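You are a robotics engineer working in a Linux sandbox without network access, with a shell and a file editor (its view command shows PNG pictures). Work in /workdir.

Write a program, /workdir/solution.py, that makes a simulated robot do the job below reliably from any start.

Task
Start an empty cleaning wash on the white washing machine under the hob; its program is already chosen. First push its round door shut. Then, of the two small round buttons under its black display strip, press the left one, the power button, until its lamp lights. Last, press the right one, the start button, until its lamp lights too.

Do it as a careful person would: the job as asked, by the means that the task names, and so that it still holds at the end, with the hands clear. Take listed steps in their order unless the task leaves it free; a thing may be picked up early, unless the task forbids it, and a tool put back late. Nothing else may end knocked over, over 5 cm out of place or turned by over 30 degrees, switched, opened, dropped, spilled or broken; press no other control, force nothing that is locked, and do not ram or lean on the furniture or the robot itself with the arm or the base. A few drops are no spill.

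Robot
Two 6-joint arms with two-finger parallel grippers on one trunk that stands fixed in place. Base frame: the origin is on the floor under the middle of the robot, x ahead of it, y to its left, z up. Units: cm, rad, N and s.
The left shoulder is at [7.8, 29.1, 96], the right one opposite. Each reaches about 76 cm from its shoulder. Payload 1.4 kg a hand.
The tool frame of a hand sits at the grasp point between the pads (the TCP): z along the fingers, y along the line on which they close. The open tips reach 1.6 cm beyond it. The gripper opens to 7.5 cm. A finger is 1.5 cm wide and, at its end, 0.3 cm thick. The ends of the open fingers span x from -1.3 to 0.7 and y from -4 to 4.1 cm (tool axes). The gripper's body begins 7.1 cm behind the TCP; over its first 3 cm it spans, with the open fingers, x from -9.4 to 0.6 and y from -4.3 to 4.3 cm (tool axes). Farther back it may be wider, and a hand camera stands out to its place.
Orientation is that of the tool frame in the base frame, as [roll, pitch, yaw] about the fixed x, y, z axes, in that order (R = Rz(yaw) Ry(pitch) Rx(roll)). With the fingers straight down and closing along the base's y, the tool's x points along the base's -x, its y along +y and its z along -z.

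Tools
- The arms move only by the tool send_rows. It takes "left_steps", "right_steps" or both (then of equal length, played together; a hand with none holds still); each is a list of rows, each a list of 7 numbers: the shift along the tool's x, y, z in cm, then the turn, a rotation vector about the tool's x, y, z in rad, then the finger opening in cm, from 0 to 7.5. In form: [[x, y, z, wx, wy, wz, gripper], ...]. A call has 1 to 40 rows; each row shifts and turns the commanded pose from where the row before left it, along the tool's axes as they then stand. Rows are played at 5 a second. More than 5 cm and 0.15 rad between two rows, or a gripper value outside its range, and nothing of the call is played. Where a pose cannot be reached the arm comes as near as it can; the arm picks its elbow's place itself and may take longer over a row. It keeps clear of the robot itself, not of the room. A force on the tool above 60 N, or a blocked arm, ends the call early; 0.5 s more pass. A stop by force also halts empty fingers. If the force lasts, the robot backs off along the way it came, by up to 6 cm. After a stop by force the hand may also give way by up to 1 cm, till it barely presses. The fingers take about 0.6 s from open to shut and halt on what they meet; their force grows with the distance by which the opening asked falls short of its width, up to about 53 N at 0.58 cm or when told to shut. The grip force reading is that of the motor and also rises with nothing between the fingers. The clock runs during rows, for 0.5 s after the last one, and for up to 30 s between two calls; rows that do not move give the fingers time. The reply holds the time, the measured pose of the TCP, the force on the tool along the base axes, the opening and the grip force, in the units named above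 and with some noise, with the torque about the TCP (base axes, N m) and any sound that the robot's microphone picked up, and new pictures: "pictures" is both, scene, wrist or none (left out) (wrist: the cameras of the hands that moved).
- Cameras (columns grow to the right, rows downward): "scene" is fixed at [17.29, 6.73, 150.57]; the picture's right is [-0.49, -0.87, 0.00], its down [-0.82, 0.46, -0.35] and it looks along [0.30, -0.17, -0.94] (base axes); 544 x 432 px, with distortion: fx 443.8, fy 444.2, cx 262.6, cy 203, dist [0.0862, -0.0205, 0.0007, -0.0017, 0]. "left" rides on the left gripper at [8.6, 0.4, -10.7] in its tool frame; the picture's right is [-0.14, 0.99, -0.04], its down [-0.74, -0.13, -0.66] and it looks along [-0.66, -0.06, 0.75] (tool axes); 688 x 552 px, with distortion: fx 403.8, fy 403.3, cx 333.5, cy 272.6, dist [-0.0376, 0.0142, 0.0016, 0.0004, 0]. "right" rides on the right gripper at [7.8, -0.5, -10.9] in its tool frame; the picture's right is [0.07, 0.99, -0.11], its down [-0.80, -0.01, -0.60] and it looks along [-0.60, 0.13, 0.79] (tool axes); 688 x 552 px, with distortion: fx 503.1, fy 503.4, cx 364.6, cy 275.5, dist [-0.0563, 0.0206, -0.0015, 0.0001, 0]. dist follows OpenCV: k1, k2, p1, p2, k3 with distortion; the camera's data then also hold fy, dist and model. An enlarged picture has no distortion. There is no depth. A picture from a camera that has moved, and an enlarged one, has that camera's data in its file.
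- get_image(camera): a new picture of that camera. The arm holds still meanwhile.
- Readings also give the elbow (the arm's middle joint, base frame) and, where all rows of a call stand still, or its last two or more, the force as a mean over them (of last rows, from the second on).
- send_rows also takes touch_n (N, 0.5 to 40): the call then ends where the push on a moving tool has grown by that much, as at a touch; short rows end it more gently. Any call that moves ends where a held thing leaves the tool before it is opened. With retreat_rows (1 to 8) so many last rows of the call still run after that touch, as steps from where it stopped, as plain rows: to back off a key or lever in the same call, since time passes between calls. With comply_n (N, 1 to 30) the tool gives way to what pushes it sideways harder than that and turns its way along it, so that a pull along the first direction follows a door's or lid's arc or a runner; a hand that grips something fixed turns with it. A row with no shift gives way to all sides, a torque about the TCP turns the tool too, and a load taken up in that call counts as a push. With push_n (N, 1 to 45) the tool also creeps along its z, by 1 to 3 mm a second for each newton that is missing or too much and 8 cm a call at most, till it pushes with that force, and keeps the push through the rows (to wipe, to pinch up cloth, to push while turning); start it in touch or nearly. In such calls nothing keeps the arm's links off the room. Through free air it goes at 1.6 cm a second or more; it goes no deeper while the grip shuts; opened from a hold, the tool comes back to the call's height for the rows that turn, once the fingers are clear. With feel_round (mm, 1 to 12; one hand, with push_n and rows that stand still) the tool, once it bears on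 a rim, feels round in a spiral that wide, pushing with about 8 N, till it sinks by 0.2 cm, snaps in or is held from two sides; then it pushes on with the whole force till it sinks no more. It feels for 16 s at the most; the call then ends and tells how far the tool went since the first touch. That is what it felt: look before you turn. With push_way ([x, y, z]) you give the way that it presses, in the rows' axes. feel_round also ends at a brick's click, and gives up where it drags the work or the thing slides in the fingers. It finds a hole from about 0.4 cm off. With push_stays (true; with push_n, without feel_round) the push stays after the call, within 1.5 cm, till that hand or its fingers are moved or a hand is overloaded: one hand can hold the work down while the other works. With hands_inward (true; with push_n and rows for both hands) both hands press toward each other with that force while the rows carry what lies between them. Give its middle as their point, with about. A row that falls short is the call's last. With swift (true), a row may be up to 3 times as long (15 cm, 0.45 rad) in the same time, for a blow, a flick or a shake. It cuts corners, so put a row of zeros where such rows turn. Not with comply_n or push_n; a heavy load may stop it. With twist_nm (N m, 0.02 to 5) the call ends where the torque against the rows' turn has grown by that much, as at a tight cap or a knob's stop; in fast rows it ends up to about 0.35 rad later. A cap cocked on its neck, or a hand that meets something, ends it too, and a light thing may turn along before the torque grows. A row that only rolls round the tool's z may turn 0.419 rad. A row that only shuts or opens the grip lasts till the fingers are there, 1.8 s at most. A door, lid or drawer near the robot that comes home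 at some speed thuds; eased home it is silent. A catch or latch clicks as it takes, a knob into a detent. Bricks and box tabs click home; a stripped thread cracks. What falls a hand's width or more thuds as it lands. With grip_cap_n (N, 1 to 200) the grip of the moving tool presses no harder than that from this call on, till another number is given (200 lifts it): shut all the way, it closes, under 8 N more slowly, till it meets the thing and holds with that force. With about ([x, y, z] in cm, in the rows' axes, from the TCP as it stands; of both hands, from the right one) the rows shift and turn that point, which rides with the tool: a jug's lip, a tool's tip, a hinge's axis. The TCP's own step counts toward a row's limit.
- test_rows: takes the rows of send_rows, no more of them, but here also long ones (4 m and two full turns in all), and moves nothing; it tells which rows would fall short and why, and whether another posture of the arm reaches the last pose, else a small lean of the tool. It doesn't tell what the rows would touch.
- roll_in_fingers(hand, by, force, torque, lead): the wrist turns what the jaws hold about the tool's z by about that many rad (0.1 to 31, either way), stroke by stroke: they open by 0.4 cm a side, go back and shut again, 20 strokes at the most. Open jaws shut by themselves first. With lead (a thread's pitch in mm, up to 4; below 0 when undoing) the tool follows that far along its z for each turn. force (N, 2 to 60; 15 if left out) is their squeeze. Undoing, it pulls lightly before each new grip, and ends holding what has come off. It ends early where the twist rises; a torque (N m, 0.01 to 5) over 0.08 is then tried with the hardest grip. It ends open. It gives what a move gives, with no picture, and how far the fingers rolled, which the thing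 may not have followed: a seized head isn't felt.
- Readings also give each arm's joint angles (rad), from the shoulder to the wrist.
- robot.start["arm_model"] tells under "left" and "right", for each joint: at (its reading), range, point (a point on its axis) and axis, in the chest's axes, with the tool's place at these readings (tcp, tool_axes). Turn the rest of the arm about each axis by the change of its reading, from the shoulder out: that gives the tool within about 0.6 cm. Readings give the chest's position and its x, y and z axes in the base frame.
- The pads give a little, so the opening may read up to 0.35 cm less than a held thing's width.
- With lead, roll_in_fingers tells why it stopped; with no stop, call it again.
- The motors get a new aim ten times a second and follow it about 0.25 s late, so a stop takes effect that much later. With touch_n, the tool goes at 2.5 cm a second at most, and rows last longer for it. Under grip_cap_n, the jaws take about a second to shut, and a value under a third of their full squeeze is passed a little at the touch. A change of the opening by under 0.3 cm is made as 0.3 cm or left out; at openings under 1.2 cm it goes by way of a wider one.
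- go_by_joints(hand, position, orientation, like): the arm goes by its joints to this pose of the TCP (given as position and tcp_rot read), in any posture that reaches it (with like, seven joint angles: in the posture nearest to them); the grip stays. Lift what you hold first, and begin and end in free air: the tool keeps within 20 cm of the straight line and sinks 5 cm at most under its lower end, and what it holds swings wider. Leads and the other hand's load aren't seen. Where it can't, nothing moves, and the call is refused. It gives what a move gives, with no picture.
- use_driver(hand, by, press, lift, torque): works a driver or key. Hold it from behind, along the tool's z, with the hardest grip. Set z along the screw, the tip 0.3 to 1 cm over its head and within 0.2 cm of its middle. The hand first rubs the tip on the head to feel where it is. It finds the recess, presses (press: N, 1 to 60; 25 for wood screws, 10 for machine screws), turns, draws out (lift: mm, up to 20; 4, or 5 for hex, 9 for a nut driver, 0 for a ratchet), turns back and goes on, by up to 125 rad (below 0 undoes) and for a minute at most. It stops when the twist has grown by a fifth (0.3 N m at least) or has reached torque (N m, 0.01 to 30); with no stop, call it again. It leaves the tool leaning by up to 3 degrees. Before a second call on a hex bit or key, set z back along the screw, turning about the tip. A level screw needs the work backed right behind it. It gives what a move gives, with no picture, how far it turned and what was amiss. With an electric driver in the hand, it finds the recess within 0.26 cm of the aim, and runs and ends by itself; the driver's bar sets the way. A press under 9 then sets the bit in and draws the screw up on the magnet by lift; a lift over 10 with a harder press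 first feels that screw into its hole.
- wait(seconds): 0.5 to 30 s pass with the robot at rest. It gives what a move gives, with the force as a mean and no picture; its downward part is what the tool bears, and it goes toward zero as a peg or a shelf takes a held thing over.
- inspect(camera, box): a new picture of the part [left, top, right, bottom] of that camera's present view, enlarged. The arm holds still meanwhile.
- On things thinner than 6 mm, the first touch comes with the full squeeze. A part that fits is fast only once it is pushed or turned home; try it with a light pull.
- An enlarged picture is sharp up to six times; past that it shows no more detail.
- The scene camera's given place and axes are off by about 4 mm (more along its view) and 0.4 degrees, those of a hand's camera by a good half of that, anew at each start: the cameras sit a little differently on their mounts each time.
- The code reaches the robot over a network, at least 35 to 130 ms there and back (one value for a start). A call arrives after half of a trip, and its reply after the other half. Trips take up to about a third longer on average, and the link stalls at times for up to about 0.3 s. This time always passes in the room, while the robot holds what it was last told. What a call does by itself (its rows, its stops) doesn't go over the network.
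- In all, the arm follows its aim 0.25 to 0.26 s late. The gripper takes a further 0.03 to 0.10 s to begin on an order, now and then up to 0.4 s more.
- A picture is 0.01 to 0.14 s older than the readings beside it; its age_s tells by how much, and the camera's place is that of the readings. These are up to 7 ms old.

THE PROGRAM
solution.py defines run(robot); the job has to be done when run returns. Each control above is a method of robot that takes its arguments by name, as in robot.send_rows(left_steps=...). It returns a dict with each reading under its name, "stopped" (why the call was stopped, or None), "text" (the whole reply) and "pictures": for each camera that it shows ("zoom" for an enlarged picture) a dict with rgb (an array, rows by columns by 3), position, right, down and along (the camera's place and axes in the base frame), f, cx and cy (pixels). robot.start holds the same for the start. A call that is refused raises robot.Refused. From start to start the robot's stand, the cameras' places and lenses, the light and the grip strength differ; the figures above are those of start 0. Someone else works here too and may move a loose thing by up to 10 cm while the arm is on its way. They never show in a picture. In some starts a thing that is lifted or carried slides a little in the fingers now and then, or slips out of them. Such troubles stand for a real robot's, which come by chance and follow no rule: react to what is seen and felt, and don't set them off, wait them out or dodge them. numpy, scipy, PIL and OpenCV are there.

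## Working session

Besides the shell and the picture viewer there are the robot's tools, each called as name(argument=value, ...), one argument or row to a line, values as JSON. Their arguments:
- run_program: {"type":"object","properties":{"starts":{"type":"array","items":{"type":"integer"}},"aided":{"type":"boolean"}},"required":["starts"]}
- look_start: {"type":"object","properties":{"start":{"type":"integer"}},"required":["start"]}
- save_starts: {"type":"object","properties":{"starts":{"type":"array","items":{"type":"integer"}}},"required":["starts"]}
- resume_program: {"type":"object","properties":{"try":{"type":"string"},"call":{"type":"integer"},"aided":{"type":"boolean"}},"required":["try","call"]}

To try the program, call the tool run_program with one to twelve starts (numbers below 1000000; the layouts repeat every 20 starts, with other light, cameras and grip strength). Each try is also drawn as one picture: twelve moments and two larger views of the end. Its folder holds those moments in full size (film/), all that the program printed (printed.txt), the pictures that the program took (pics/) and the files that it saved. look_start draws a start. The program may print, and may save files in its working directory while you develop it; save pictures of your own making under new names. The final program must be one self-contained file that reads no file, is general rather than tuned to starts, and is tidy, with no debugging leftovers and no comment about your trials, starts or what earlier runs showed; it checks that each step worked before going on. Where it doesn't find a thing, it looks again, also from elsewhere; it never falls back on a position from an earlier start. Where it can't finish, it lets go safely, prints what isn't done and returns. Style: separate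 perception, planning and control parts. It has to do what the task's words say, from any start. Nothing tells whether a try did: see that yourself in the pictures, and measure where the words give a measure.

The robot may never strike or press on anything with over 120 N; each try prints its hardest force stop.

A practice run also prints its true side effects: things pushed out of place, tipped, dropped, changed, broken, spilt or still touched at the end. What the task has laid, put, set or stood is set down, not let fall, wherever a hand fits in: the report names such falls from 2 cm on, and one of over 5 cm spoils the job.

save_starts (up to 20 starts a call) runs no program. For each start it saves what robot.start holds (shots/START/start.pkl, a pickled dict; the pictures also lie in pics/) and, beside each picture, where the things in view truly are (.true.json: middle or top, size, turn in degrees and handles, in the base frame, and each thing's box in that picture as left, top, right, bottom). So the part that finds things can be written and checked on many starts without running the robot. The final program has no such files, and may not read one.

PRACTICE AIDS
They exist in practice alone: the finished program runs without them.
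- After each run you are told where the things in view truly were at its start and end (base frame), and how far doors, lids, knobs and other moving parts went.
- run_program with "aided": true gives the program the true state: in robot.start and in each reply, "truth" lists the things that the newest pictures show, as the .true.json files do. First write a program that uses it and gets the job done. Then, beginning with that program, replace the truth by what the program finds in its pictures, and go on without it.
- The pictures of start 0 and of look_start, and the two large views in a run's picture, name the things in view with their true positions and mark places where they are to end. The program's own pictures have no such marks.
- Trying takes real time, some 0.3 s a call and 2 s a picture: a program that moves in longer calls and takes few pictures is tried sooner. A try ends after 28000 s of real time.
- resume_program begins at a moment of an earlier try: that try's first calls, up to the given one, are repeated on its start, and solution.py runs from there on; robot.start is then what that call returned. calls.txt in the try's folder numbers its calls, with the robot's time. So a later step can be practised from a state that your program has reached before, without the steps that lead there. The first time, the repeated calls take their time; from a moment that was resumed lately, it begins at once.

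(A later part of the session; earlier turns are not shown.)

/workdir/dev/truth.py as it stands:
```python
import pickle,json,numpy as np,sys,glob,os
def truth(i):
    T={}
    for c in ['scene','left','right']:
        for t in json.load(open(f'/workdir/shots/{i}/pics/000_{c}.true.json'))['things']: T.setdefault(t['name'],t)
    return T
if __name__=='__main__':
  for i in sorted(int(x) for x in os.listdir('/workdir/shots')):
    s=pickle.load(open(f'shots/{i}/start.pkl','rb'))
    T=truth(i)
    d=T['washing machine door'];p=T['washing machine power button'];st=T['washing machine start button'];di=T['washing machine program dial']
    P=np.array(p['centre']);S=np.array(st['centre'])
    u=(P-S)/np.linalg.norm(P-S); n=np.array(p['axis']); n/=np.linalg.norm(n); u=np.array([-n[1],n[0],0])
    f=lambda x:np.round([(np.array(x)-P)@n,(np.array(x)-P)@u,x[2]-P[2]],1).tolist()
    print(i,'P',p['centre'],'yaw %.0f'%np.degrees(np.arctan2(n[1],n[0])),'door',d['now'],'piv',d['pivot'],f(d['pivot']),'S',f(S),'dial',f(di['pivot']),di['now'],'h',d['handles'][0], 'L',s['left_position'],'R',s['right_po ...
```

View /workdir/dev/m_right1.png

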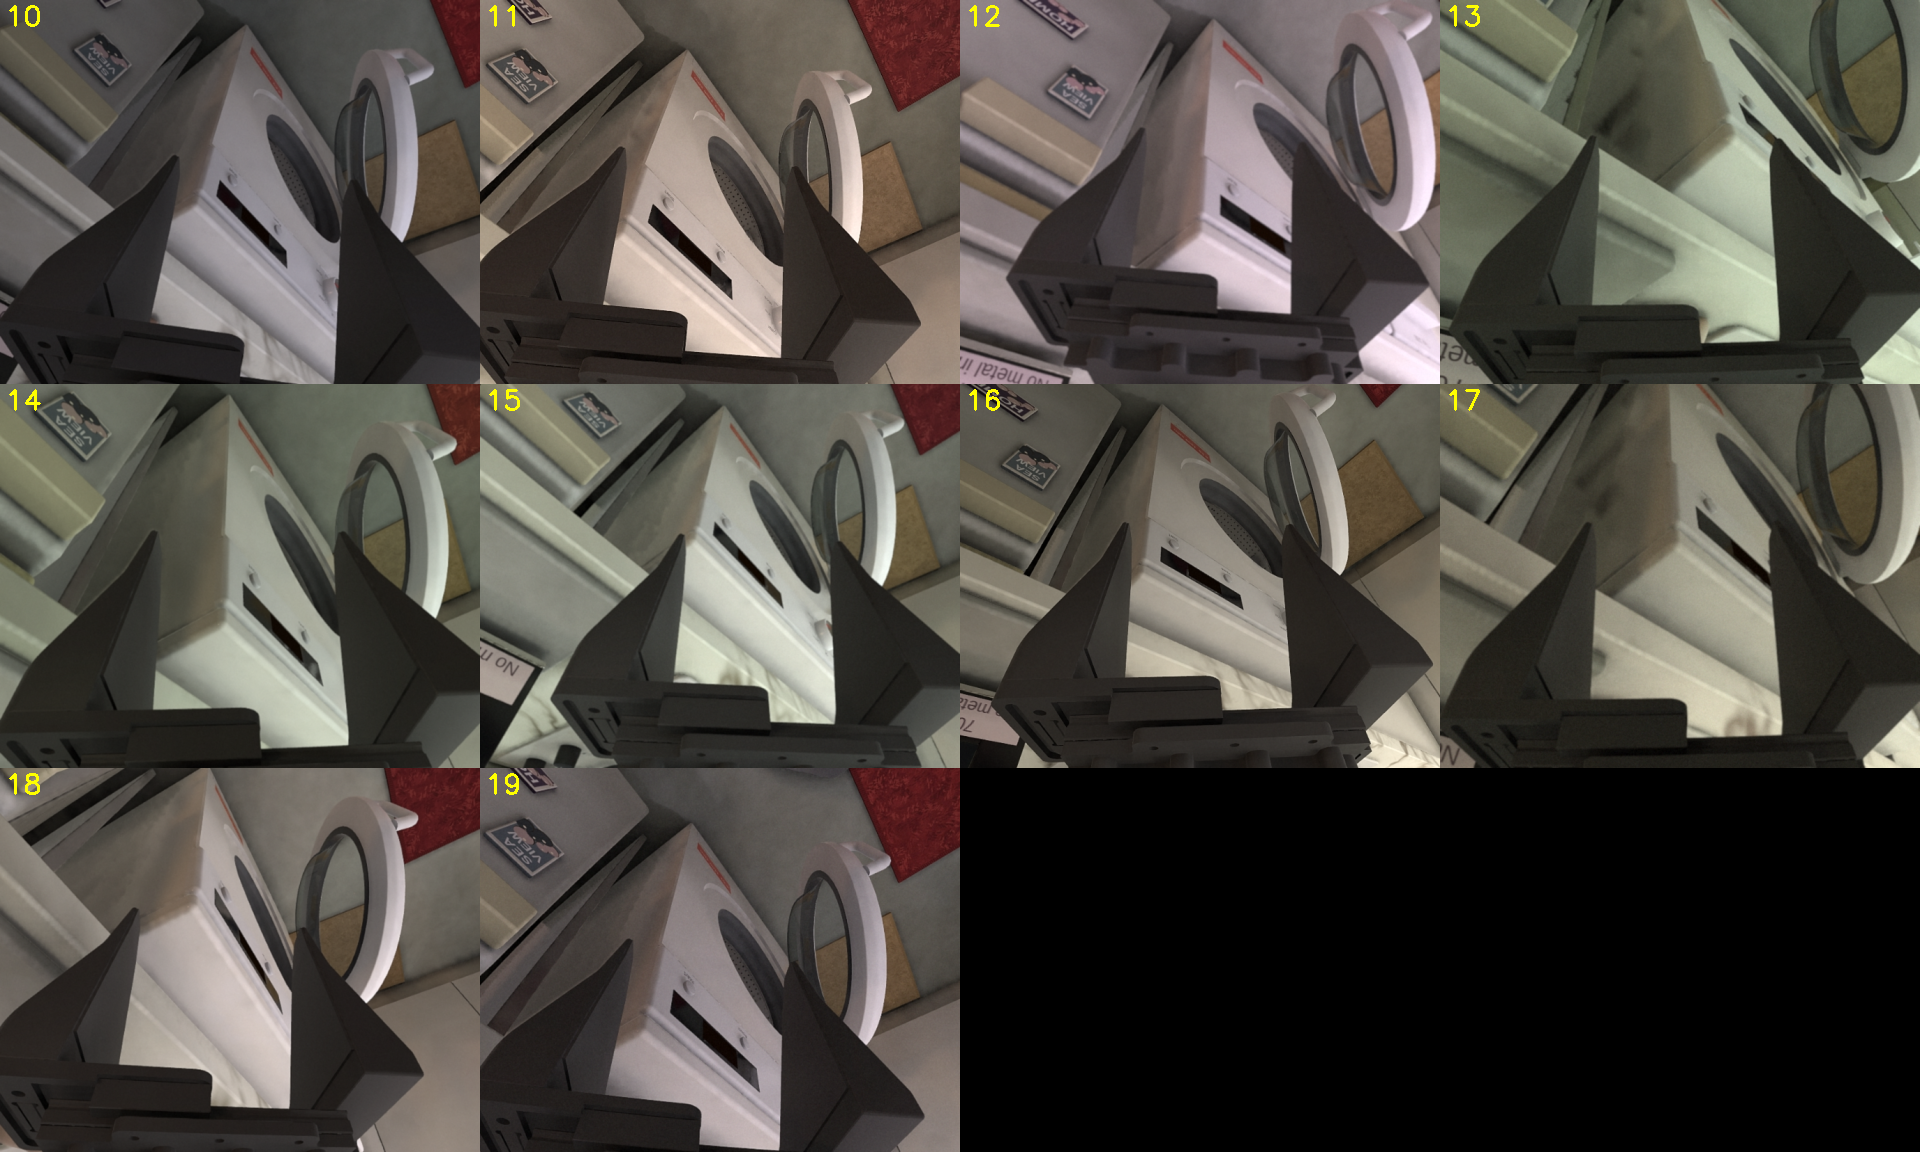

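View /workdir/dev/m_scene1.png

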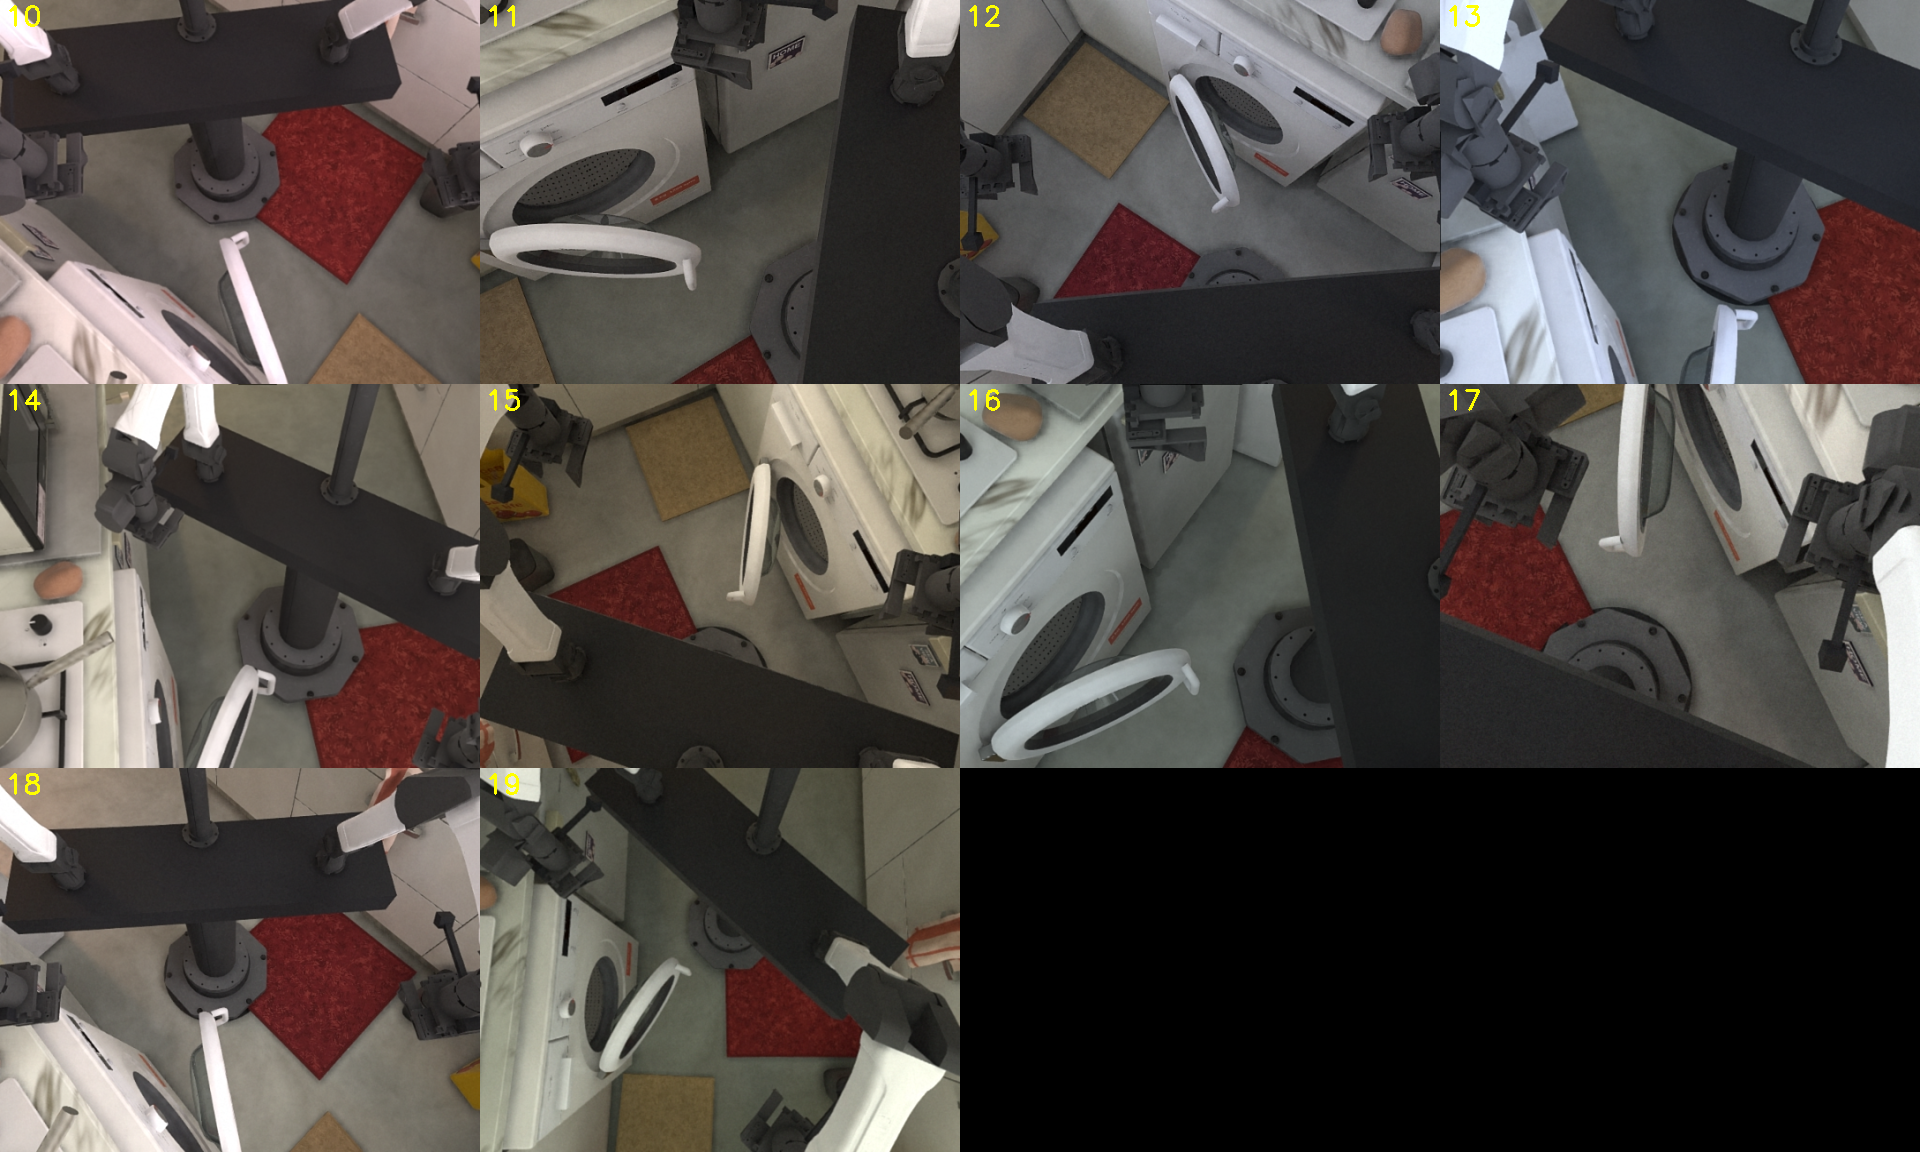

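save_starts(
  starts=[20,21,22,23,24,25,26,27,28,29,30,31,32,33,34,35,36,37,38,39],
)

```text
shots/20: start.pkl, pics/000_scene.true.json, pics/000_right.true.json, pics/000_left.true.json
shots/21: start.pkl, pics/000_scene.true.json, pics/000_right.true.json, pics/000_left.true.json
shots/22: start.pkl, pics/000_scene.true.json, pics/000_right.true.json, pics/000_left.true.json
shots/23: start.pkl, pics/000_scene.true.json, pics/000_right.true.json, pics/000_left.true.json
shots/24: start.pkl, pics/000_scene.true.json, pics/000_right.true.json, pics/000_left.true.json
shots/25: start.pkl, pics/000_scene.true.json, pics/000_right.true.json, pics/000_left.true.json
shots/26: start.pkl, pics/000_scene.true.json, pics/000_right.true.json, pics/000_left.true.json
shots/27: start.pkl, pics/000_scene.true.json, pics/000_right.true.json, pics/000_left.true.json
shots/28: start.pkl, pics/000_scene.true.json, pics/000_right.true.json, pics/000_left.true.json
shots/29: start.pkl, pics/000_scene.true.json, pics/000_right.true.json, pics/000_left.true.json
shots/30: start.pkl, pics/000_scene.true.json, pics/000_right.true.json, pics/000_left.true.json
shots/31: start.pkl, pics/000_scene.true.json, pics/000_right.true.json, pics/000_left.true.json
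shots/32: start.pkl, pics/000_scene.true.json, pics/000_right.true.json, pics/000_left.true.json
shots/33: start.pkl, pics/000_scene.true.json, pics/000_right.true.json, pics/000_left.true.json
shots/34: start.pkl, pics/000_scene.true.json, pics/000_right.true.json, pics/000_left.true.json
shots/35: start.pkl, pics/000_scene.true.json, pics/000_right.true.json, pics/000_left.true.json
shots/36: start.pkl, pics/000_scene.true.json, pics/000_right.true.json, pics/000_left.true.json
shots/37: start.pkl, pics/000_scene.true.json, pics/000_right.true.json, pics/000_left.true.json
shots/38: start.pkl, pics/000_scene.true.json, pics/000_right.true.json, pics/000_left.true.json
shots/39: start.pkl, pics/000_scene.true.json, pics/000_right.true.json, pics/000_left.true.json
```

look_start(
  start=2,
)

```text
time: 0.0
left_position: [29.71, 15.51, 97.08]
left_tcp_rot: [3.138, 0.007, 3.14]
left_force: [0.7, 0.0, 0.5]
left_ft_torque: [0.02, -0.02, -0.03]
left_width: 7.5
left_gripper_force: 0.0
left_joint angles: [0.48, 0.164, 0.0, 1.684, 1.288, 1.576, 0.478]
left_elbow: [11.58, 27.09, 122.01]
right_position: [37.24, -12.75, 89.99]
right_tcp_rot: [3.135, 0.0, -3.139]
right_force: [0.8, -0.2, 0.0]
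right_ft_torque: [0.01, 0.03, 0.03]
right_width: 7.5
right_gripper_force: 0.1
right_joint angles: [0.449, 0.508, 0.0, 1.506, 1.126, 1.564, 0.445]
right_elbow: [19.4, -23.61, 119.09]
chest position: [-0.01, 0.01, 95.98]
chest axes: [[1.0, 0.0, 0.0], [0.0, 1.0, 0.0], [0.0, 0.0, 1.0]]
pictures: runs/003_start2/pics/000_scene.png, runs/003_start2/pics/000_right.png, runs/003_start2/pics/000_left.png
```

```bash
cd /workdir && python3 dev/truth.py | tail -20 | cut -c1-230; python3 - <<'E'
import sys; sys.path.insert(0,'/workdir/dev')
from truth import *
from scipy.spatial.transform import Rotation as Ro
allT={}
for i in range(40):
    T=truth(i)
    p=T['washing machine power button'];P=np.array(p['centre']);piv=np.array(T['washing machine door']['pivot']);S=np.array(T['washing machine start button']['centre'])
    d=piv-S; yaw=np.arctan2(d[1],d[0])-np.arctan2(49.1,-1.0)
    n=np.array([np.cos(yaw),np.sin(yaw),0]);u=np.array([-n[1],n[0],0])
    f=lambda x:np.round([(np.array(x)-P)@n,(np.array(x)-P)@u,x[2]-P[2]],1).tolist()
    for k,t in T.items():
        if 'centre' in t: allT.setdefault(k,[]).append(f(t['centre']))
        else: allT.setdefault(k,[]).append(f(t.get('top',[0,0,0])))
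for k,v in allT.items(): print(k,len(v),np.round(np.mean(v,0),2),np.round(np.std(v,0),2))
for i in range(0,40,2):
    s=pickle.load(open(f'shots/{i}/start.pkl','rb'))
    out=[]
    for h in ['left','right']:
        R=Ro.from_euler('xyz',s[h+'_tcp_rot']).as_matrix();c=s['pictures'][h]
        out+=[np.round(R.T@(c['position']-s[h+'_position']),1),np.round(R.T@c['along'],2),c['f'],c['rgb'].shape]
    print(i,*out,s['pictures']['scene']['f'],s['pictures']['scene']['model'])
E
```

```text
8 P [55.2, -22.0, 75.2] yaw -44 door 30.0 piv [81.3, 6.5, 43.3] [-0.9, 38.6, -31.9] S [-0.1, -10.5, 0.0] dial [0.3, 15.5, 1.6] 90.0 h [36.9, 0.6, 43.3] L [38.71, 42.03, 92.16] R [34.24, -32.57, 89.0] cam [ 81.5   12.94 188.34]
9 P [57.7, -20.3, 76.0] yaw -44 door 30.0 piv [83.8, 8.2, 44.2] [-0.9, 38.6, -31.8] S [-0.1, -10.5, 0.0] dial [0.3, 15.5, 1.6] 90.0 h [39.4, 2.3, 44.2] L [38.05, 43.63, 90.07] R [40.91, -31.6, 90.23] cam [ 36.59  10.21 160.5 ]
10 P [55.5, -18.4, 76.7] yaw -46 door 30.0 piv [82.6, 9.1, 44.9] [-1.1, 38.6, -31.8] S [0.0, -10.5, 0.0] dial [0.2, 15.5, 1.6] 90.0 h [38.0, 4.8, 44.9] L [37.54, 44.75, 92.25] R [31.3, -23.95, 100.22] cam [ 59.03   5.15 159.4 ]
11 P [53.6, -22.3, 76.2] yaw -51 door 30.0 piv [82.9, 2.8, 44.4] [-0.9, 38.6, -31.8] S [0.1, -10.5, 0.0] dial [0.2, 15.4, 1.6] 90.0 h [38.1, 2.2, 44.4] L [30.54, 38.91, 94.83] R [30.79, -24.7, 94.9] cam [ 25.51  14.88 160.6 ]
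12 P [55.6, -14.9, 76.2] yaw -39 door 30.0 piv [79.1, 15.8, 44.4] [-1.0, 38.6, -31.8] S [0.1, -10.5, 0.0] dial [0.2, 15.6, 1.6] 90.0 h [35.4, 5.9, 44.4] L [37.28, 46.18, 86.86] R [33.75, -25.48, 91.77] cam [ 23.78  10.36 158.05]
13 P [53.4, -10.5, 75.6] yaw -42 door 30.0 piv [78.6, 18.8, 43.7] [-1.0, 38.6, -31.9] S [-0.0, -10.5, 0.0] dial [0.3, 15.5, 1.6] 90.0 h [34.4, 11.5, 43.7] L [34.99, 49.33, 89.96] R [39.98, -25.68, 92.32] cam [ 57.69   7.06 157.34]
14 P [48.4, -20.2, 76.6] yaw -51 door 30.0 piv [77.7, 4.8, 44.7] [-1.0, 38.5, -31.9] S [-0.0, -10.5, 0.0] dial [0.2, 15.5, 1.6] 90.0 h [33.0, 4.4, 44.7] L [38.46, 42.73, 91.97] R [26.91, -28.84, 91.92] cam [ 75.38  21.38 187.94]
15 P [48.9, -19.7, 75.4] yaw -49 door 30.0 piv [77.1, 6.7, 43.6] [-1.2, 38.6, -31.8] S [-0.0, -10.5, 0.0] dial [0.1, 15.5, 1.6] 90.0 h [32.4, 4.3, 43.6] L [38.78, 43.05, 91.68] R [30.83, -24.57, 97.51] cam [ 18.61   4.51 159.15]
16 P [56.1, -16.0, 76.2] yaw -40 door 30.0 piv [80.1, 14.2, 44.3] [-0.8, 38.6, -31.9] S [-0.1, -10.5, 0.0] dial [0.3, 15.5, 1.6] 90.0 h [36.2, 5.3, 44.3] L [29.47, 41.2, 97.75] R [33.05, -21.53, 99.8] cam [ 38.17  23.25 160.34]
17 P [55.5, -11.0, 75.3] yaw -43 door 30.0 piv [80.9, 18.0, 43.4] [-1.2, 38.5, -31.9] S [0.0, -10.6, 0.0] dial [0.1, 15.4, 1.6] 90.0 h [36.7, 11.1, 43.4] L [31.14, 12.24, 95.43] R [40.32, -22.55, 91.69] cam [ 29.78  -6.87 153.7 ]
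18 P [46.2, -22.3, 75.9] yaw -52 door 30.0 piv [75.9, 2.4, 44.1] [-1.1, 38.6, -31.8] S [-0.0, -10.5, 0.0] dial [0.2, 15.5, 1.6] 90.0 h [31.1, 2.6, 44.1] L [39.4, 40.64, 90.07] R [32.69, -30.66, 92.36] cam [ 56.34   2.92 157.1 ]
19 P [49.8, -18.8, 76.2] yaw -48 door 30.0 piv [77.6, 8.0, 44.4] [-1.2, 38.6, -31.8] S [0.0, -10.5, 0.0] dial [0.2, 15.5, 1.6] 90.0 h [32.9, 4.9, 44.4] L [38.07, 43.58, 94.14] R [30.3, -25.12, 89.83] cam [ 32.87  18.19 161.22]
20 P [63.6, -11.7, 75.7] yaw -40 door 30.0 piv [87.7, 18.5, 43.8] [-0.8, 38.6, -31.9] S [0.0, -10.5, 0.0] dial [0.3, 15.5, 1.6] 90.0 h [43.8, 9.5, 43.8] L [37.59, 12.25, 91.25] R [40.61, -21.28, 90.28] cam [ 62.1    7.   152.09]
21 P [59.0, -12.5, 75.9] yaw -38 door 30.0 piv [82.3, 18.3, 44.0] [-0.9, 38.6, -31.9] S [0.0, -10.5, 0.0] dial [0.2, 15.5, 1.6] 90.0 h [38.6, 8.2, 44.0] L [35.9, 48.04, 89.53] R [40.11, -21.82, 90.87] cam [ 80.46  33.87 185.67]
22 P [57.8, 2.8, 75.3] yaw 0 door 30.0 piv [56.7, 41.4, 43.4] [-1.1, 38.6, -31.9] S [0.0, -10.5, 0.0] dial [0.1, 15.5, 1.6] 90.0 h [28.9, 6.2, 43.4] L [36.09, 16.32, 91.56] R [41.46, -16.87, 88.45] cam [ 53.59 -11.41 149.46]
23 P [52.5, -13.3, 76.8] yaw -41 door 30.0 piv [77.3, 16.3, 44.9] [-0.9, 38.6, -31.9] S [0.0, -10.5, 0.0] dial [0.2, 15.5, 1.6] 90.0 h [33.2, 8.4, 44.9] L [36.69, 47.27, 87.58] R [34.64, -18.82, 96.18] cam [ -5.43  32.99 184.65]
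24 P [55.0, -13.4, 76.0] yaw -38 door 30.0 piv [78.0, 17.5, 44.1] [-1.0, 38.5, -31.9] S [0.0, -10.5, 0.0] dial [0.2, 15.4, 1.6] 90.0 h [34.5, 7.1, 44.1] L [36.79, 46.99, 92.15] R [41.45, -31.42, 92.58] cam [ 49.09   9.88 160.54]
25 P [53.0, -14.6, 76.4] yaw -41 door 30.0 piv [77.5, 15.2, 44.5] [-0.7, 38.6, -31.9] S [-0.0, -10.6, 0.0] dial [0.4, 15.4, 1.6] 90.0 h [33.5, 6.9, 44.5] L [32.36, 8.13, 96.22] R [32.66, -22.06, 99.41] cam [ -8.75  23.18 180.19]
26 P [59.1, -16.7, 75.1] yaw -45 door 30.0 piv [85.6, 11.3, 43.3] [-1.1, 38.5, -31.8] S [0.0, -10.5, 0.0] dial [0.2, 15.5, 1.6] 90.0 h [41.2, 6.2, 43.3] L [29.25, 41.72, 97.72] R [40.95, -31.13, 89.53] cam [ 25.2   38.69 154.98]
27 P [52.8, -15.6, 76.5] yaw -46 door 30.0 piv [79.9, 11.9, 44.6] [-1.1, 38.6, -31.9] S [0.0, -10.5, 0.0] dial [0.2, 15.5, 1.6] 90.0 h [35.3, 7.6, 44.6] L [37.67, 11.12, 90.61] R [36.31, -23.27, 89.86] cam [ 68.87   3.88 184.8 ]
washing machine door 40 [-12.07  17.51 -31.85] [0.05 0.02 0.05]
washing machine power button 40 [0. 0. 0.] [0. 0. 0.]
washing machine start button 40 [ 1.000e-02 -1.051e+01  0.000e+00] [0.05 0.03 0.  ]
washing machine program dial 38 [-0.83 15.5   1.6 ] [0.04 0.06 0.  ]
quilted pot grip 36 [14.43 -9.33 16.86] [0.04 0.05 0.05]
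microwave door 30 [ 17.88 -35.04  29.46] [0.04 0.05 0.05]
seaside fridge magnet 39 [  7.3  -30.51 -10.06] [0.08 0.05 0.05]
gas hob front left knob 26 [17.6  -0.   16.95] [0.02 0.08 0.05]
microwave timer dial 2 [ 16.3 -56.4  24.6] [0.1 0.  0. ]
owl fridge magnet 6 [  6.97 -56.52  -8.07] [0.05 0.04 0.05]
gas hob back left knob 5 [2.964e+01 2.000e-02 1.694e+01] [0.05 0.04 0.05]
purple fridge magnet 2 [  7.3  -40.5  -24.05] [0.   0.   0.05]
grey worktop board 3 [ 35.13 -44.93  15.53] [0.05 0.05 0.05]
small saucepan 5 [16.46 15.68 25.36] [0.05 0.04 0.05]
washing machine soap drawer 1 [ 8.3 33.6  0.9] [0. 0. 0.]
0 [  8.7   0.4 -10.7] [-0.66 -0.06  0.75] 403.8 (552, 688, 3) [  8.   -0.4 -10.9] [-0.6   0.13  0.79] 503.1 (552, 688, 3) 443.8 radial
2 [  8.8   0.8 -11. ] [-0.65 -0.13  0.75] 462.4 (552, 688, 3) [  8.2  -0.9 -11.2] [-0.58  0.01  0.81] 407.9 (552, 688, 3) 575.8 radial
4 [  8.6   1.4 -11. ] [-0.63 -0.07  0.78] 492.8 (552, 688, 3) [  8.5  -0.4 -10.9] [-0.54 -0.    0.84] 407.5 (552, 688, 3) 574.0 radial
6 [  8.6   1.2 -10.9] [-0.57 -0.11  0.81] 401.7 (552, 688, 3) [  8.3  -0.6 -10.9] [-0.59  0.04  0.81] 462.2 (552, 688, 3) 420.8 radial
8 [  8.    0.4 -10.8] [-0.59 -0.1   0.8 ] 403.4 (552, 688, 3) [  8.4  -1.2 -11.1] [-0.59  0.04  0.81] 521.6 (552, 688, 3) 599.1 radial
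10 [  8.4   0.7 -10.6] [-0.58 -0.09  0.81] 454.8 (552, 688, 3) [  8.6  -0.6 -10.9] [-0.61 -0.01  0.79] 477.6 (552, 688, 3) 429.4 radial
12 [  8.3   0.2 -10.6] [-0.64 -0.11  0.76] 484.5 (552, 688, 3) [  8.   -1.1 -11. ] [-0.66  0.02  0.75] 436.7 (552, 688, 3) 412.9 radial
14 [  8.    1.3 -10.5] [-0.56 -0.08  0.83] 492.5 (552, 688, 3) [  8.2  -1.  -10.7] [-0.63  0.07  0.78] 490.7 (552, 688, 3) 599.1 radial
16 [  8.5   1.  -11. ] [-0.63 -0.08  0.77] 500.1 (552, 688, 3) [  8.7  -1.1 -11. ] [-0.67  0.07  0.74] 432.4 (552, 688, 3) 575.8 radial
18 [  8.    0.4 -10.6] [-0.55 -0.04  0.83] 510.0 (552, 688, 3) [  8.6  -0.9 -10.8] [-0.64  0.13  0.75] 450.2 (552, 688, 3) 408.3 radial
20 [  8.7   1.3 -11. ] [-0.65 -0.1   0.75] 435.9 (552, 688, 3) [  7.8  -1.  -10.6] [-0.61  0.02  0.79] 423.9 (552, 688, 3) 587.3 radial
22 [  7.7   1.2 -10.7] [-0.62 -0.03  0.78] 519.6 (552, 688, 3) [  7.6  -1.1 -10.6] [-0.63  0.    0.78] 470.6 (552, 688, 3) 547.5 radial
24 [  8.6   0.4 -10.8] [-0.57 -0.05  0.82] 530.7 (552, 688, 3) [  8.   -1.2 -11.2] [-0.58 -0.01  0.82] 458.9 (552, 688, 3) 381.3 radial
26 [  8.7   0.2 -10.7] [-0.64 -0.01  0.77] 475.8 (552, 688, 3) [  8.1  -0.8 -10.6] [-0.58  0.1   0.81] 400.3 (552, 688, 3) 580.3 radial
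28 [  8.    1.2 -10.5] [-0.62 -0.13  0.77] 479.8 (552, 688, 3) [  8.2  -1.1 -10.9] [-0.62  0.05  0.78] 425.6 (552, 688, 3) 581.5 radial
30 [  8.1   0.5 -11. ] [-0.55 -0.01  0.84] 464.9 (552, 688, 3) [  8.4  -1.  -11. ] [-0.67 -0.    0.75] 461.3 (552, 688, 3) 389.1 radial
32 [  7.8   1.1 -10.7] [-0.62 -0.04  0.79] 464.5 (552, 688, 3) [  8.   -0.5 -10.7] [-0.64  0.09  0.77] 504.3 (552, 688, 3) 587.3 radial
34 [  7.8   0.8 -10.5] [-0.59 -0.07  0.8 ] 464.3 (552, 688, 3) [  7.9  -1.1 -10.8] [-0.57  0.06  0.82] 492.2 (552, 688, 3) 581.5 radial
36 [  7.9   1.  -10.9] [-0.63 -0.02  0.78] 474.2 (552, 688, 3) [  8.6  -0.2 -10.9] [-0.64  0.1   0.76] 444.8 (552, 688, 3) 593.2 radial
38 [  8.7   0.4 -10.7] [-0.65 -0.08  0.76] 495.2 (552, 688, 3) [  8.1  -0.4 -10.6] [-0.56 -0.    0.83] 445.2 (552, 688, 3) 414.2 radialTraceback (most recent call last):
  File "/workdir/dev/truth.py", line 11, in <module>
    d=T['washing machine door'];p=T['washing machine power button'];st=T['washing machine start button'];di=T['washing machine program dial']
                                                                                                            ~^^^^^^^^^^^^^^^^^^^^^^^^^^^^^^^^
KeyError: 'washing machine program dial'
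```

```bash
cd /workdir && cat > dev/base.py <<'E'
import numpy as np, pickle, cv2
from scipy.spatial.transform import Rotation as Rot
np.set_printoptions(precision=2,suppress=True,linewidth=200)
UP=np.array([0,0,1.])
def unit(v): v=np.asarray(v,float); return v/np.linalg.norm(v)
def rotv(v): return cv2.Rodrigues(np.asarray(v,float))[0]
def logr(R): return Rot.from_matrix(R).as_rotvec()
class Kin:
    def __init__(s,start,h):
        m=start['arm_model'][h]; C=np.array(start['chest axes']).T; c=np.array(start['chest position'])
        s.at=np.array(m['at']); s.rng=np.array(m['range']); s.pt=np.array(m['point'])@C.T+c; s.ax=np.array(m['axis'])@C.T
        s.tcp=C@m['tcp']+c; s.R=Rot.from_matrix(C@np.array(m['tool_axes']).T).as_matrix()
    def fk(s,q):
        R=np.eye(3);t=np.zeros(3);P=[];A=[]
        for i in range(7):
            P.append(R@s.pt[i]+t);A.append(R@s.ax[i])
            Ri=rotv(s.ax[i]*(q[i]-s.at[i])); t=t+R@(s.pt[i]-Ri@s.pt[i]); R=R@Ri
        return R@s.tcp+t,R@s.R,np.array(P),np.array(A)
    def ik(s,p,R,q=None,n=60):
        q=np.array(s.at if q is None else q,float)
        for _ in range(n):
            p0,R0,P,A=s.fk(q); e=np.r_[p-p0,20*logr(R@R0.T)]
            if np.linalg.norm(e)<0.02: break
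            J=np.vstack([np.cross(A,p0-P).T,20*A.T])
            d=J.T@np.linalg.solve(J@J.T+1.0*np.eye(6),e); d*=min(1,0.4/np.abs(d).max())
            q=np.clip(q+d,s.rng[:,0],s.rng[:,1])
        return q,np.linalg.norm(e)
def toolR(az,down,roll=0):
    z=np.array([np.cos(az)*np.cos(down),np.sin(az)*np.cos(down),-np.sin(down)]); y=np.array([-np.sin(az),np.cos(az),0])
    return np.c_[np.cross(y,z),y,z]@rotv([0,0,roll])
class Mach:
    def __init__(s,T):
        s.P=np.array(T['washing machine power button']['centre']);piv=np.array(T['washing machine door']['pivot']);S=np.array(T['washing machine start button']['centre'])
        d=piv-S; s.yaw=np.arctan2(d[1],d[0])-np.arctan2(49.1,-1.05); s.R=rotv([0,0,s.yaw])
    def w(s,x): return np.asarray(x)@s.R.T+s.P
    def m(s,x): return (np.asarray(x)-s.P)@s.R
LOG=[]
class Arm:
    def __init__(s,robot,h):
        s.r=robot;s.h=h;s.last=robot.start;s.p,s.R=s.pose();s.g=s.last[h+'_width']
    def pose(s): return np.array(s.last[s.h+'_position']),Rot.from_euler('xyz',s.last[s.h+'_tcp_rot']).as_matrix()
    def rep(s,tag=''):
        p,R=s.pose();l=s.last
        extra=[x for x in l['text'].split('\n') if not x.startswith(('left_','right_','chest','time','pictures'))]
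        print(tag,s.h,'t',l['time'],'p',p,'p-cmd',p-s.p,'rot',np.degrees(logr(R@s.R.T)),'F',l[s.h+'_force'],'q',np.array(l[s.h+'_joint angles']),extra)
    def move(s,p,R=None,g=None,step=3.0,tag='',still=0,**kw):
        R=s.R if R is None else R; s.g=s.g if g is None else g; p=np.asarray(p,float)
        w=logr(s.R.T@R); n=int(max(1,np.ceil(np.linalg.norm(p-s.p)/step),np.ceil(np.linalg.norm(w)/0.12)))
        rows=[[*map(float,(s.R@rotv(w*i/n)).T@(p-s.p)/n),*map(float,w/n),s.g] for i in range(n)]+[[0,0,0,0,0,0,s.g]]*still
        for i in range(0,len(rows),40): s.last=s.r.send_rows(**{s.h+'_steps':rows[i:i+40]},**kw)
        s.p,s.R=p,R; s.rep(tag); LOG.append((tag,s.last)); return s.last
def snap(robot,cam,tag):
    r=robot.get_image(camera=cam); LOG.append((tag,r)); return r
def dump(): pickle.dump(LOG,open('log.pkl','wb'))
def tr(r): return {t['name']:t for t in (r['truth']['things'] if isinstance(r['truth'],dict) else r['truth'])}
E
cat > dev/reach.py <<'E'
import sys; sys.path.insert(0,'/workdir/dev')
from base import *; from truth import truth
def doorpt(a,s,out,z):
    return np.array([-1.05,38.6,-31.85])+s*np.array([-np.sin(a),-np.cos(a),0])+out*np.array([-np.cos(a),np.sin(a),0])+z*UP
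for i in range(20):
    st=pickle.load(open(f'/workdir/shots/{i}/start.pkl','rb')); M=Mach(truth(i))
    o=[]
    for h in ['left','right']:
        k=Kin(st,h); sh=k.pt[1]
        o+=[h,M.m(sh),np.array([np.linalg.norm(M.w(doorpt(0,23.1+19*np.cos(f),3,19*np.sin(f)))-sh) for f in np.radians([20,45,70,90])]).round(0),np.array([np.linalg.norm(M.w([0,u,0])-sh) for u in (0,-10.5)]).round(0)]
    print(i,'%.1f'%np.degrees(M.yaw),*o)
E
python3 dev/reach.py
cat > dev/e1.py <<'E'
def run(robot):
    M=Mach(tr(robot.start)); L=Arm(robot,'left'); R=Arm(robot,'right'); LOG.append(('start',robot.start)); d=np.radians
    try:
        L.move(L.p,tag='zero');L.move(L.p,tag='zero')
        L.move([32,18,98],toolR(d(-35),d(65)),tag='lookL',pictures='wrist')
        L.move(L.p,tag='zero');L.move(L.p,tag='zero',still=4)
        R.move([30,-20,100],toolR(d(25),d(65)),tag='lookR',pictures='both')
        R.move([28,-30,100],toolR(d(0),d(85)),tag='park')
        for x,u,z,az,dn in [(-22,8,2,-25,55),(-16,3,-6,-20,40),(-10,0,2,-20,25),(-5,0,1,-20,25)]:
            L.move(M.w([x,u,z]),toolR(M.yaw+d(az),d(dn)),g=0,tag='near',pictures='wrist',still=2)
        L.move([32,25,98],toolR(d(-15),d(75)),tag='back')
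        for x,u,z,az,dn in [(-22,-15,2,25,55),(-18,-8,-6,20,40),(-10,-10,2,15,25),(-5,-10,1,15,25)]:
            R.move(M.w([x,u,z]),toolR(M.yaw+d(az),d(dn)),g=0,tag='near',pictures='wrist',still=2)
        print(R.last['text']); print(R.last.keys())
    finally: dump()
E
cat dev/base.py dev/e1.py > solution.py
```

```text
0 -40.0 left [-68.99  -4.68  20.28] [79. 76. 75. 76.] [72. 72.] right [-31.62 -49.18  20.28] [71. 70. 73. 78.] [62. 54.]
1 -38.6 left [-65.95   0.31  20.1 ] [77. 73. 71. 72.] [69. 70.] right [-29.27 -45.16  20.1 ] [67. 66. 69. 73.] [57. 50.]
2 0.1 left [-50.01  26.33  20.68] [71. 65. 60. 58.] [60. 65.] right [-50.04 -31.87  20.68] [71. 69. 71. 74.] [63. 58.]
3 -41.4 left [-62.74   3.53  19.22] [74. 70. 68. 68.] [66. 67.] right [-22.71 -41.62  19.22] [62. 61. 63. 68.] [51. 43.]
4 -38.2 left [-63.35   3.81  19.98] [75. 71. 69. 69.] [67. 68.] right [-26.79 -42.    19.98] [64. 63. 65. 70.] [54. 46.]
5 -40.9 left [-63.81   4.68  19.61] [75. 71. 69. 69.] [67. 68.] right [-24.18 -40.85  19.61] [63. 61. 63. 68.] [51. 43.]
6 -45.0 left [-69.81  -2.66  20.91] [80. 77. 75. 76.] [73. 73.] right [-26.92 -45.38  20.91] [67. 66. 69. 73.] [57. 49.]
7 -46.1 left [-64.57  -0.28  19.5 ] [75. 71. 70. 70.] [67. 68.] right [-21.4  -41.81  19.5 ] [62. 61. 63. 68.] [51. 43.]
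8 -44.1 left [-70.58   4.9   20.8 ] [81. 77. 75. 75.] [74. 75.] right [-28.24 -38.7   20.8 ] [64. 62. 64. 68.] [52. 45.]
9 -44.1 left [-71.26   1.97  19.99] [81. 77. 76. 76.] [74. 75.] right [-28.9  -41.6   19.99] [65. 63. 66. 70.] [54. 47.]
10 -46.1 left [-68.46  -0.31  19.28] [78. 75. 73. 74.] [71. 72.] right [-24.86 -42.06  19.28] [63. 62. 64. 69.] [53. 45.]
11 -50.9 left [-69.85  -2.05  19.8 ] [80. 76. 75. 76.] [73. 73.] right [-23.11 -40.03  19.8 ] [62. 60. 63. 67.] [50. 42.]
12 -38.9 left [-65.9    5.62  19.79] [77. 73. 71. 71.] [69. 71.] right [-27.79 -41.43  19.79] [64. 63. 65. 70.] [54. 46.]
13 -42.3 left [-61.7   -0.02  20.43] [74. 70. 68. 68.] [65. 66.] right [-20.64 -44.82  20.43] [65. 63. 66. 71.] [53. 45.]
14 -51.1 left [-65.02   0.39  19.41] [76. 72. 70. 71.] [68. 69.] right [-17.82 -37.54  19.41] [59. 56. 59. 64.] [46. 38.]
15 -48.5 left [-64.88   2.63  20.61] [76. 72. 70. 71.] [68. 69.] right [-19.65 -37.25  20.61] [60. 58. 60. 64.] [47. 39.]
16 -40.1 left [-67.     4.65  19.81] [78. 74. 72. 72.] [70. 71.] right [-28.16 -41.36  19.81] [64. 63. 65. 70.] [54. 46.]
17 -42.8 left [-62.23  -3.13  20.7 ] [74. 70. 69. 70.] [66. 66.] right [-22.26 -45.98  20.7 ] [66. 65. 68. 72.] [55. 47.]
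18 -51.8 left [-65.18   2.54  20.11] [76. 72. 70. 71.] [68. 69.] right [-17.52 -34.83  20.11] [57. 55. 57. 62.] [44. 36.]
19 -47.6 left [-64.82   2.38  19.78] [76. 72. 70. 70.] [68. 69.] right [-20.17 -38.24  19.78] [60. 58. 60. 65.] [48. 40.]
```

run_program(
  starts=[2],
  aided=true,
)

```text
start 2: the program ran to its end; ended at 28 s after 16 calls; force stops 0; side effects: none; picture: runs/004_start2/film.png
truly, at the start (base frame, cm): washing machine door middle [45.7, 20.3, 43.4], turned to 30.0 degrees (shut 0.0, open 130.0); washing machine power button middle [57.8, 2.8, 75.3], slid to -0.0 (shut 0.0, open 0.2); washing machine start button middle [57.8, -7.7, 75.3], slid to -0.0 (shut 0.0, open 0.2); washing machine program dial middle [56.9, 18.3, 76.9], turned to 90.0 degrees (shut 0.0, open 315.0); seaside fridge magnet middle [65.1, -27.7, 65.2], turned -90.0 degrees
truly, at the end (base frame, cm): washing machine door middle [45.7, 20.3, 43.4], turned to 30.0 degrees (shut 0.0, open 130.0); washing machine power button middle [57.8, 2.8, 75.3], slid to -0.0 (shut 0.0, open 0.2); washing machine start button middle [57.8, -7.7, 75.3], slid to -0.0 (shut 0.0, open 0.2); washing machine program dial middle [56.9, 18.3, 76.9], turned to 90.0 degrees (shut 0.0, open 315.0); seaside fridge magnet middle [65.1, -27.7, 65.2], turned -90.0 degrees; washing machine soap drawer middle [66.0, 36.4, 76.2], slid to 0.0 (shut 0.0, open 20.0); purple fridge magnet middle [65.2, -37.7, 51.2], turned -90.0 degrees; small saucepan middle [74.2, 18.5, 100.6], turned -160.0 degrees; microwave door middle [75.7, -32.2, 104.7], turned to 0.0 degrees (shut 0.0, open 95.0)
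truly, parts that move: washing machine door turns from 0 (shut) to 130 (open) degrees: 30 at the start, 30 to 30 on the way, 30 at the end; washing machine power button slides from 0 (shut) to 2 (open) mm: -0 at the start, -0 to -0 on the way, -0 at the end; washing machine start button slides from 0 (shut) to 2 (open) mm: -0 at the start, -0 to -0 on the way, -0 at the end; washing machine program dial turns from 0 (shut) to 315 (open) degrees: 90 at the start, 90 to 90 on the way, 90 at the end; gas hob front left knob turns from 0 (shut) to 160 (open) degrees: 0 at the start, 0 to 0 on the way, 0 at the end; washing machine soap drawer slides from 0 (shut) to 200 (open) mm: 0 at the start, 0 to 0 on the way, 0 at the end; gas hob back left knob turns from 0 (shut) to 160 (open) degrees: 0 at the start, 0 to 0 on the way, 0 at the end; microwave door turns from 0 (shut) to 95 (open) degrees: 0 at the start, 0 to 0 on the way, 0 at the end
  0.    2.   -0.88  1.79  0.11] ["left joints allow a turn about the tool's z of: [2.094, -1.92]"]
back left t 19.9 p [31.74 24.89 97.58] p-cmd [-0.26 -0.11 -0.42] rot [ 0.46  0.52 -0.25] F [1.7, -2.4, -1.9] q [ 0.2  -0.1   0.    1.93  1.07  1.56 -0.07] ["left joints allow a turn about the tool's z of: [2.094, -2.269]"]
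near right t 22.9 p [ 35.96 -12.16  77.59] p-cmd [0.14 0.06 0.29] rot [ 0.8  -0.21 -0.22] F [0.3, -0.7, 2.1] q [ 0.55  0.34  0.    2.47 -0.28  1.63  0.1 ] ["right joints allow a turn about the tool's z of: [1.92, -2.269]"]
near right t 24.7 p [39.77 -5.43 69.37] p-cmd [-0.04 -0.21  0.07] rot [-0.11  0.24  0.35] F [-0.8, -2.0, 2.6] q [ 0.71  0.86  0.    2.33 -0.88  1.84  0.24] ["right joints allow a turn about the tool's z of: [1.745, -2.269]"]
near right t 26.4 p [47.3  -7.37 76.33] p-cmd [-0.51 -0.16 -0.97] rot [-0.7   1.56  0.19] F [-2.4, -0.3, 0.0] q [ 0.59  0.76  0.    2.3  -1.    1.86  0.14] ["right joints allow a turn about the tool's z of: [1.92, -2.269]"]
near right t 27.8 p [52.83 -7.08 76.74] p-cmd [0.02 0.13 0.44] rot [ 0.35 -0.53 -0.2 ] F [-3.1, -1.0, 2.1] q [ 0.52  0.84  0.    2.1  -0.93  1.81  0.11] ["right joints allow a turn about the tool's z of: [1.92, -2.094]"]
time: 27.8
left_position: [31.76, 24.94, 97.59]
left_tcp_rot: [3.138, 0.252, 2.878]
left_force: [0.3, -1.2, -3.0]
left_mean force: [0.31, -0.93, -1.95]
left_ft_torque: [0.0, -0.05, 0.06]
left_width: 0.0
left_gripper_force: 40.6
left_joint angles: [0.195, -0.103, 0.0, 1.925, 1.068, 1.557, -0.066]
left_elbow: [5.29, 30.1, 122.31]
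right_position: [52.83, -7.08, 76.74]
right_tcp_rot: [3.133, 1.145, -2.89]
right_force: [-3.1, -1.0, 2.1]
right_mean force: [-3.69, -1.27, 3.16]
right_ft_torque: [0.07, -0.09, -0.03]
right_width: 0.0
right_gripper_force: 34.2
right_joint angles: [0.52, 0.843, 0.0, 2.1, -0.934, 1.808, 0.113]
right_elbow: [24.8, -19.19, 113.59]
right joints allow a turn about the tool's z of: [1.92, -2.094]
chest position: [-0.01, 0.01, 95.98]
chest axes: [[1.0, 0.0, 0.0], [0.0, 1.0, 0.0], [0.0, 0.0, 1.0]]
dict_keys(['stopped', 'text', 'time', 'left_position', 'left_tcp_rot', 'left_force', 'left_mean force', 'left_ft_torque', 'left_width', 'left_gripper_force', 'left_joint angles', 'left_elbow', 'right_position', 'right_tcp_rot', 'right_force', 'right_mean force', 'right_ft_torque', 'right_width', 'right_gripper_force', 'right_joint angles', 'right_elbow', "right joints allow a turn about the tool's z of", 'chest position', 'chest axes', 'truth', 'pictures'])
```

```bash
cd /workdir && ls runs/004_start2 runs/004_start2/pics | head -60; head -13 runs/004_start2/printed.txt | cut -c1-200; cat > dev/sheet.py <<'E'
import pickle,cv2,numpy as np,sys
def pics(run):
    L=pickle.load(open(f'{run}/log.pkl','rb')); return [(t,c,p,r) for t,r in L for c,p in (r.get('pictures') or {}).items()]
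def sheet(ims,name,cols=4,w=480):
    h=int(w*0.8); o=[]
    for t,im in ims:
        im=cv2.resize(np.ascontiguousarray(im),(w,h),interpolation=cv2.INTER_AREA); cv2.putText(im,str(t),(5,20),0,0.6,(0,255,255),2); o.append(im)
    while len(o)%cols: o.append(o[0]*0)
    cv2.imwrite(name,np.vstack([np.hstack(o[i:i+cols]) for i in range(0,len(o),cols)]))
if __name__=='__main__':
    P=pics(sys.argv[1]); a=int(sys.argv[2]) if len(sys.argv)>2 else 0; b=int(sys.argv[3]) if len(sys.argv)>3 else 99
    sheet([(f'{i} {t} {c}',p['rgb'][::-1,::-1,::-1] if c!='scene' else p['rgb'][:,:,::-1]) for i,(t,c,p,r) in enumerate(P)][a:b],'/workdir/dev/s.png')
E
python3 dev/sheet.py runs/004_start2 3
```

```text
runs/004_start2:
calls.txt
film
film.png
log.pkl
pics
printed.txt
solution.py

runs/004_start2/pics:
000_left.json
000_left.png
000_right.json
000_right.png
000_scene.json
000_scene.png
003_left.json
003_left.png
007_right.json
007_right.png
007_scene.json
007_scene.png
009_left.json
009_left.png
010_left.json
010_left.png
012_left.json
012_left.png
013_left.json
013_left.png
016_right.json
016_right.png
017_right.json
017_right.png
018_right.json
018_right.png
020_right.json
020_right.png
zero left t 0.8 p [29.72 15.52 97.08] p-cmd [0.01 0.01 0.  ] rot [-0.   -0.11  0.  ] F [-0.4, 0.1, 0.1] q [0.48 0.16 0.   1.68 1.29 1.58 0.48] ["left joints allow a turn about the tool's z of: [2.618,
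zero left t 1.6 p [29.72 15.52 97.08] p-cmd [0.01 0.01 0.  ] rot [-0.   -0.11  0.  ] F [-0.6, 0.0, 0.3] q [0.48 0.16 0.   1.68 1.29 1.58 0.48] ["left joints allow a turn about the tool's z of: [2.618,
lookL left t 3.5 p [31.97 17.9  97.94] p-cmd [-0.03 -0.1  -0.06] rot [0.24 0.2  0.05] F [3.5, -2.5, 3.2] q [ 0.42 -0.17  0.    2.    0.89  1.49 -0.18] ["left joints allow a turn about the tool's z of:
zero left t 4.3 p [31.97 17.9  97.93] p-cmd [-0.03 -0.1  -0.07] rot [0.31 0.3  0.05] F [2.0, -2.0, 1.9] q [ 0.42 -0.17  0.    2.    0.89  1.49 -0.18] ["left joints allow a turn about the tool's z of: 
zero left t 5.9 p [31.97 17.9  97.93] p-cmd [-0.03 -0.1  -0.07] rot [0.31 0.3  0.05] F [2.9, -2.3, 1.3] q [ 0.42 -0.17  0.    2.    0.89  1.49 -0.18] ["left joints allow a turn about the tool's z of: 
lookR right t 7.6 p [ 30.31 -19.72 100.13] p-cmd [0.31 0.28 0.13] rot [-0.15 -0.36 -0.35] F [0.9, 1.6, 0.9] q [ 0.4  -0.27  0.    1.99  0.98  1.56 -0.03] ["right joints allow a turn about the tool's z
park right t 9.2 p [ 27.97 -29.76  99.95] p-cmd [-0.03  0.24 -0.05] rot [ 0.32 -0.1   0.52] F [-3.8, 0.8, -3.2] q [ 0.01 -0.11  0.    1.84  1.32  1.56 -0.  ] ["right joints allow a turn about the tool
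near left t 11.8 p [35.98 10.58 77.71] p-cmd [ 0.19 -0.2   0.41] rot [-0.46 -0.36 -0.14] F [0.6, 1.4, 2.7] q [ 0.6   0.36  0.    2.43 -0.26  1.66  0.13] ["left joints allow a turn about the tool's z o
near left t 13.6 p [41.84  5.82 69.53] p-cmd [0.04 0.04 0.23] rot [ 0.11 -0.18 -0.46] F [-0.9, 0.9, 3.9] q [ 0.67  0.87  0.    2.27 -0.85  1.81  0.2 ] ["left joints allow a turn about the tool's z of:
near left t 15.4 p [47.28  3.05 76.32] p-cmd [-0.52  0.26 -0.98] rot [ 0.52  1.3  -0.18] F [-0.3, 0.0, -2.2] q [ 0.66  0.8   0.    2.21 -0.95  1.84  0.14] ["left joints allow a turn about the tool's z
near left t 16.7 p [52.81  2.65 76.83] p-cmd [ 0.01 -0.14  0.53] rot [-0.61 -0.61  0.02] F [-2.7, 1.3, 2.4] q [ 0.59  0.88  0.    2.   -0.88  1.79  0.11] ["left joints allow a turn about the tool's z 
back left t 19.9 p [31.74 24.89 97.58] p-cmd [-0.26 -0.11 -0.42] rot [ 0.46  0.52 -0.25] F [1.7, -2.4, -1.9] q [ 0.2  -0.1   0.    1.93  1.07  1.56 -0.07] ["left joints allow a turn about the tool's z
near right t 22.9 p [ 35.96 -12.16  77.59] p-cmd [0.14 0.06 0.29] rot [ 0.8  -0.21 -0.22] F [0.3, -0.7, 2.1] q [ 0.55  0.34  0.    2.47 -0.28  1.63  0.1 ] ["right joints allow a turn about the tool's 
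```

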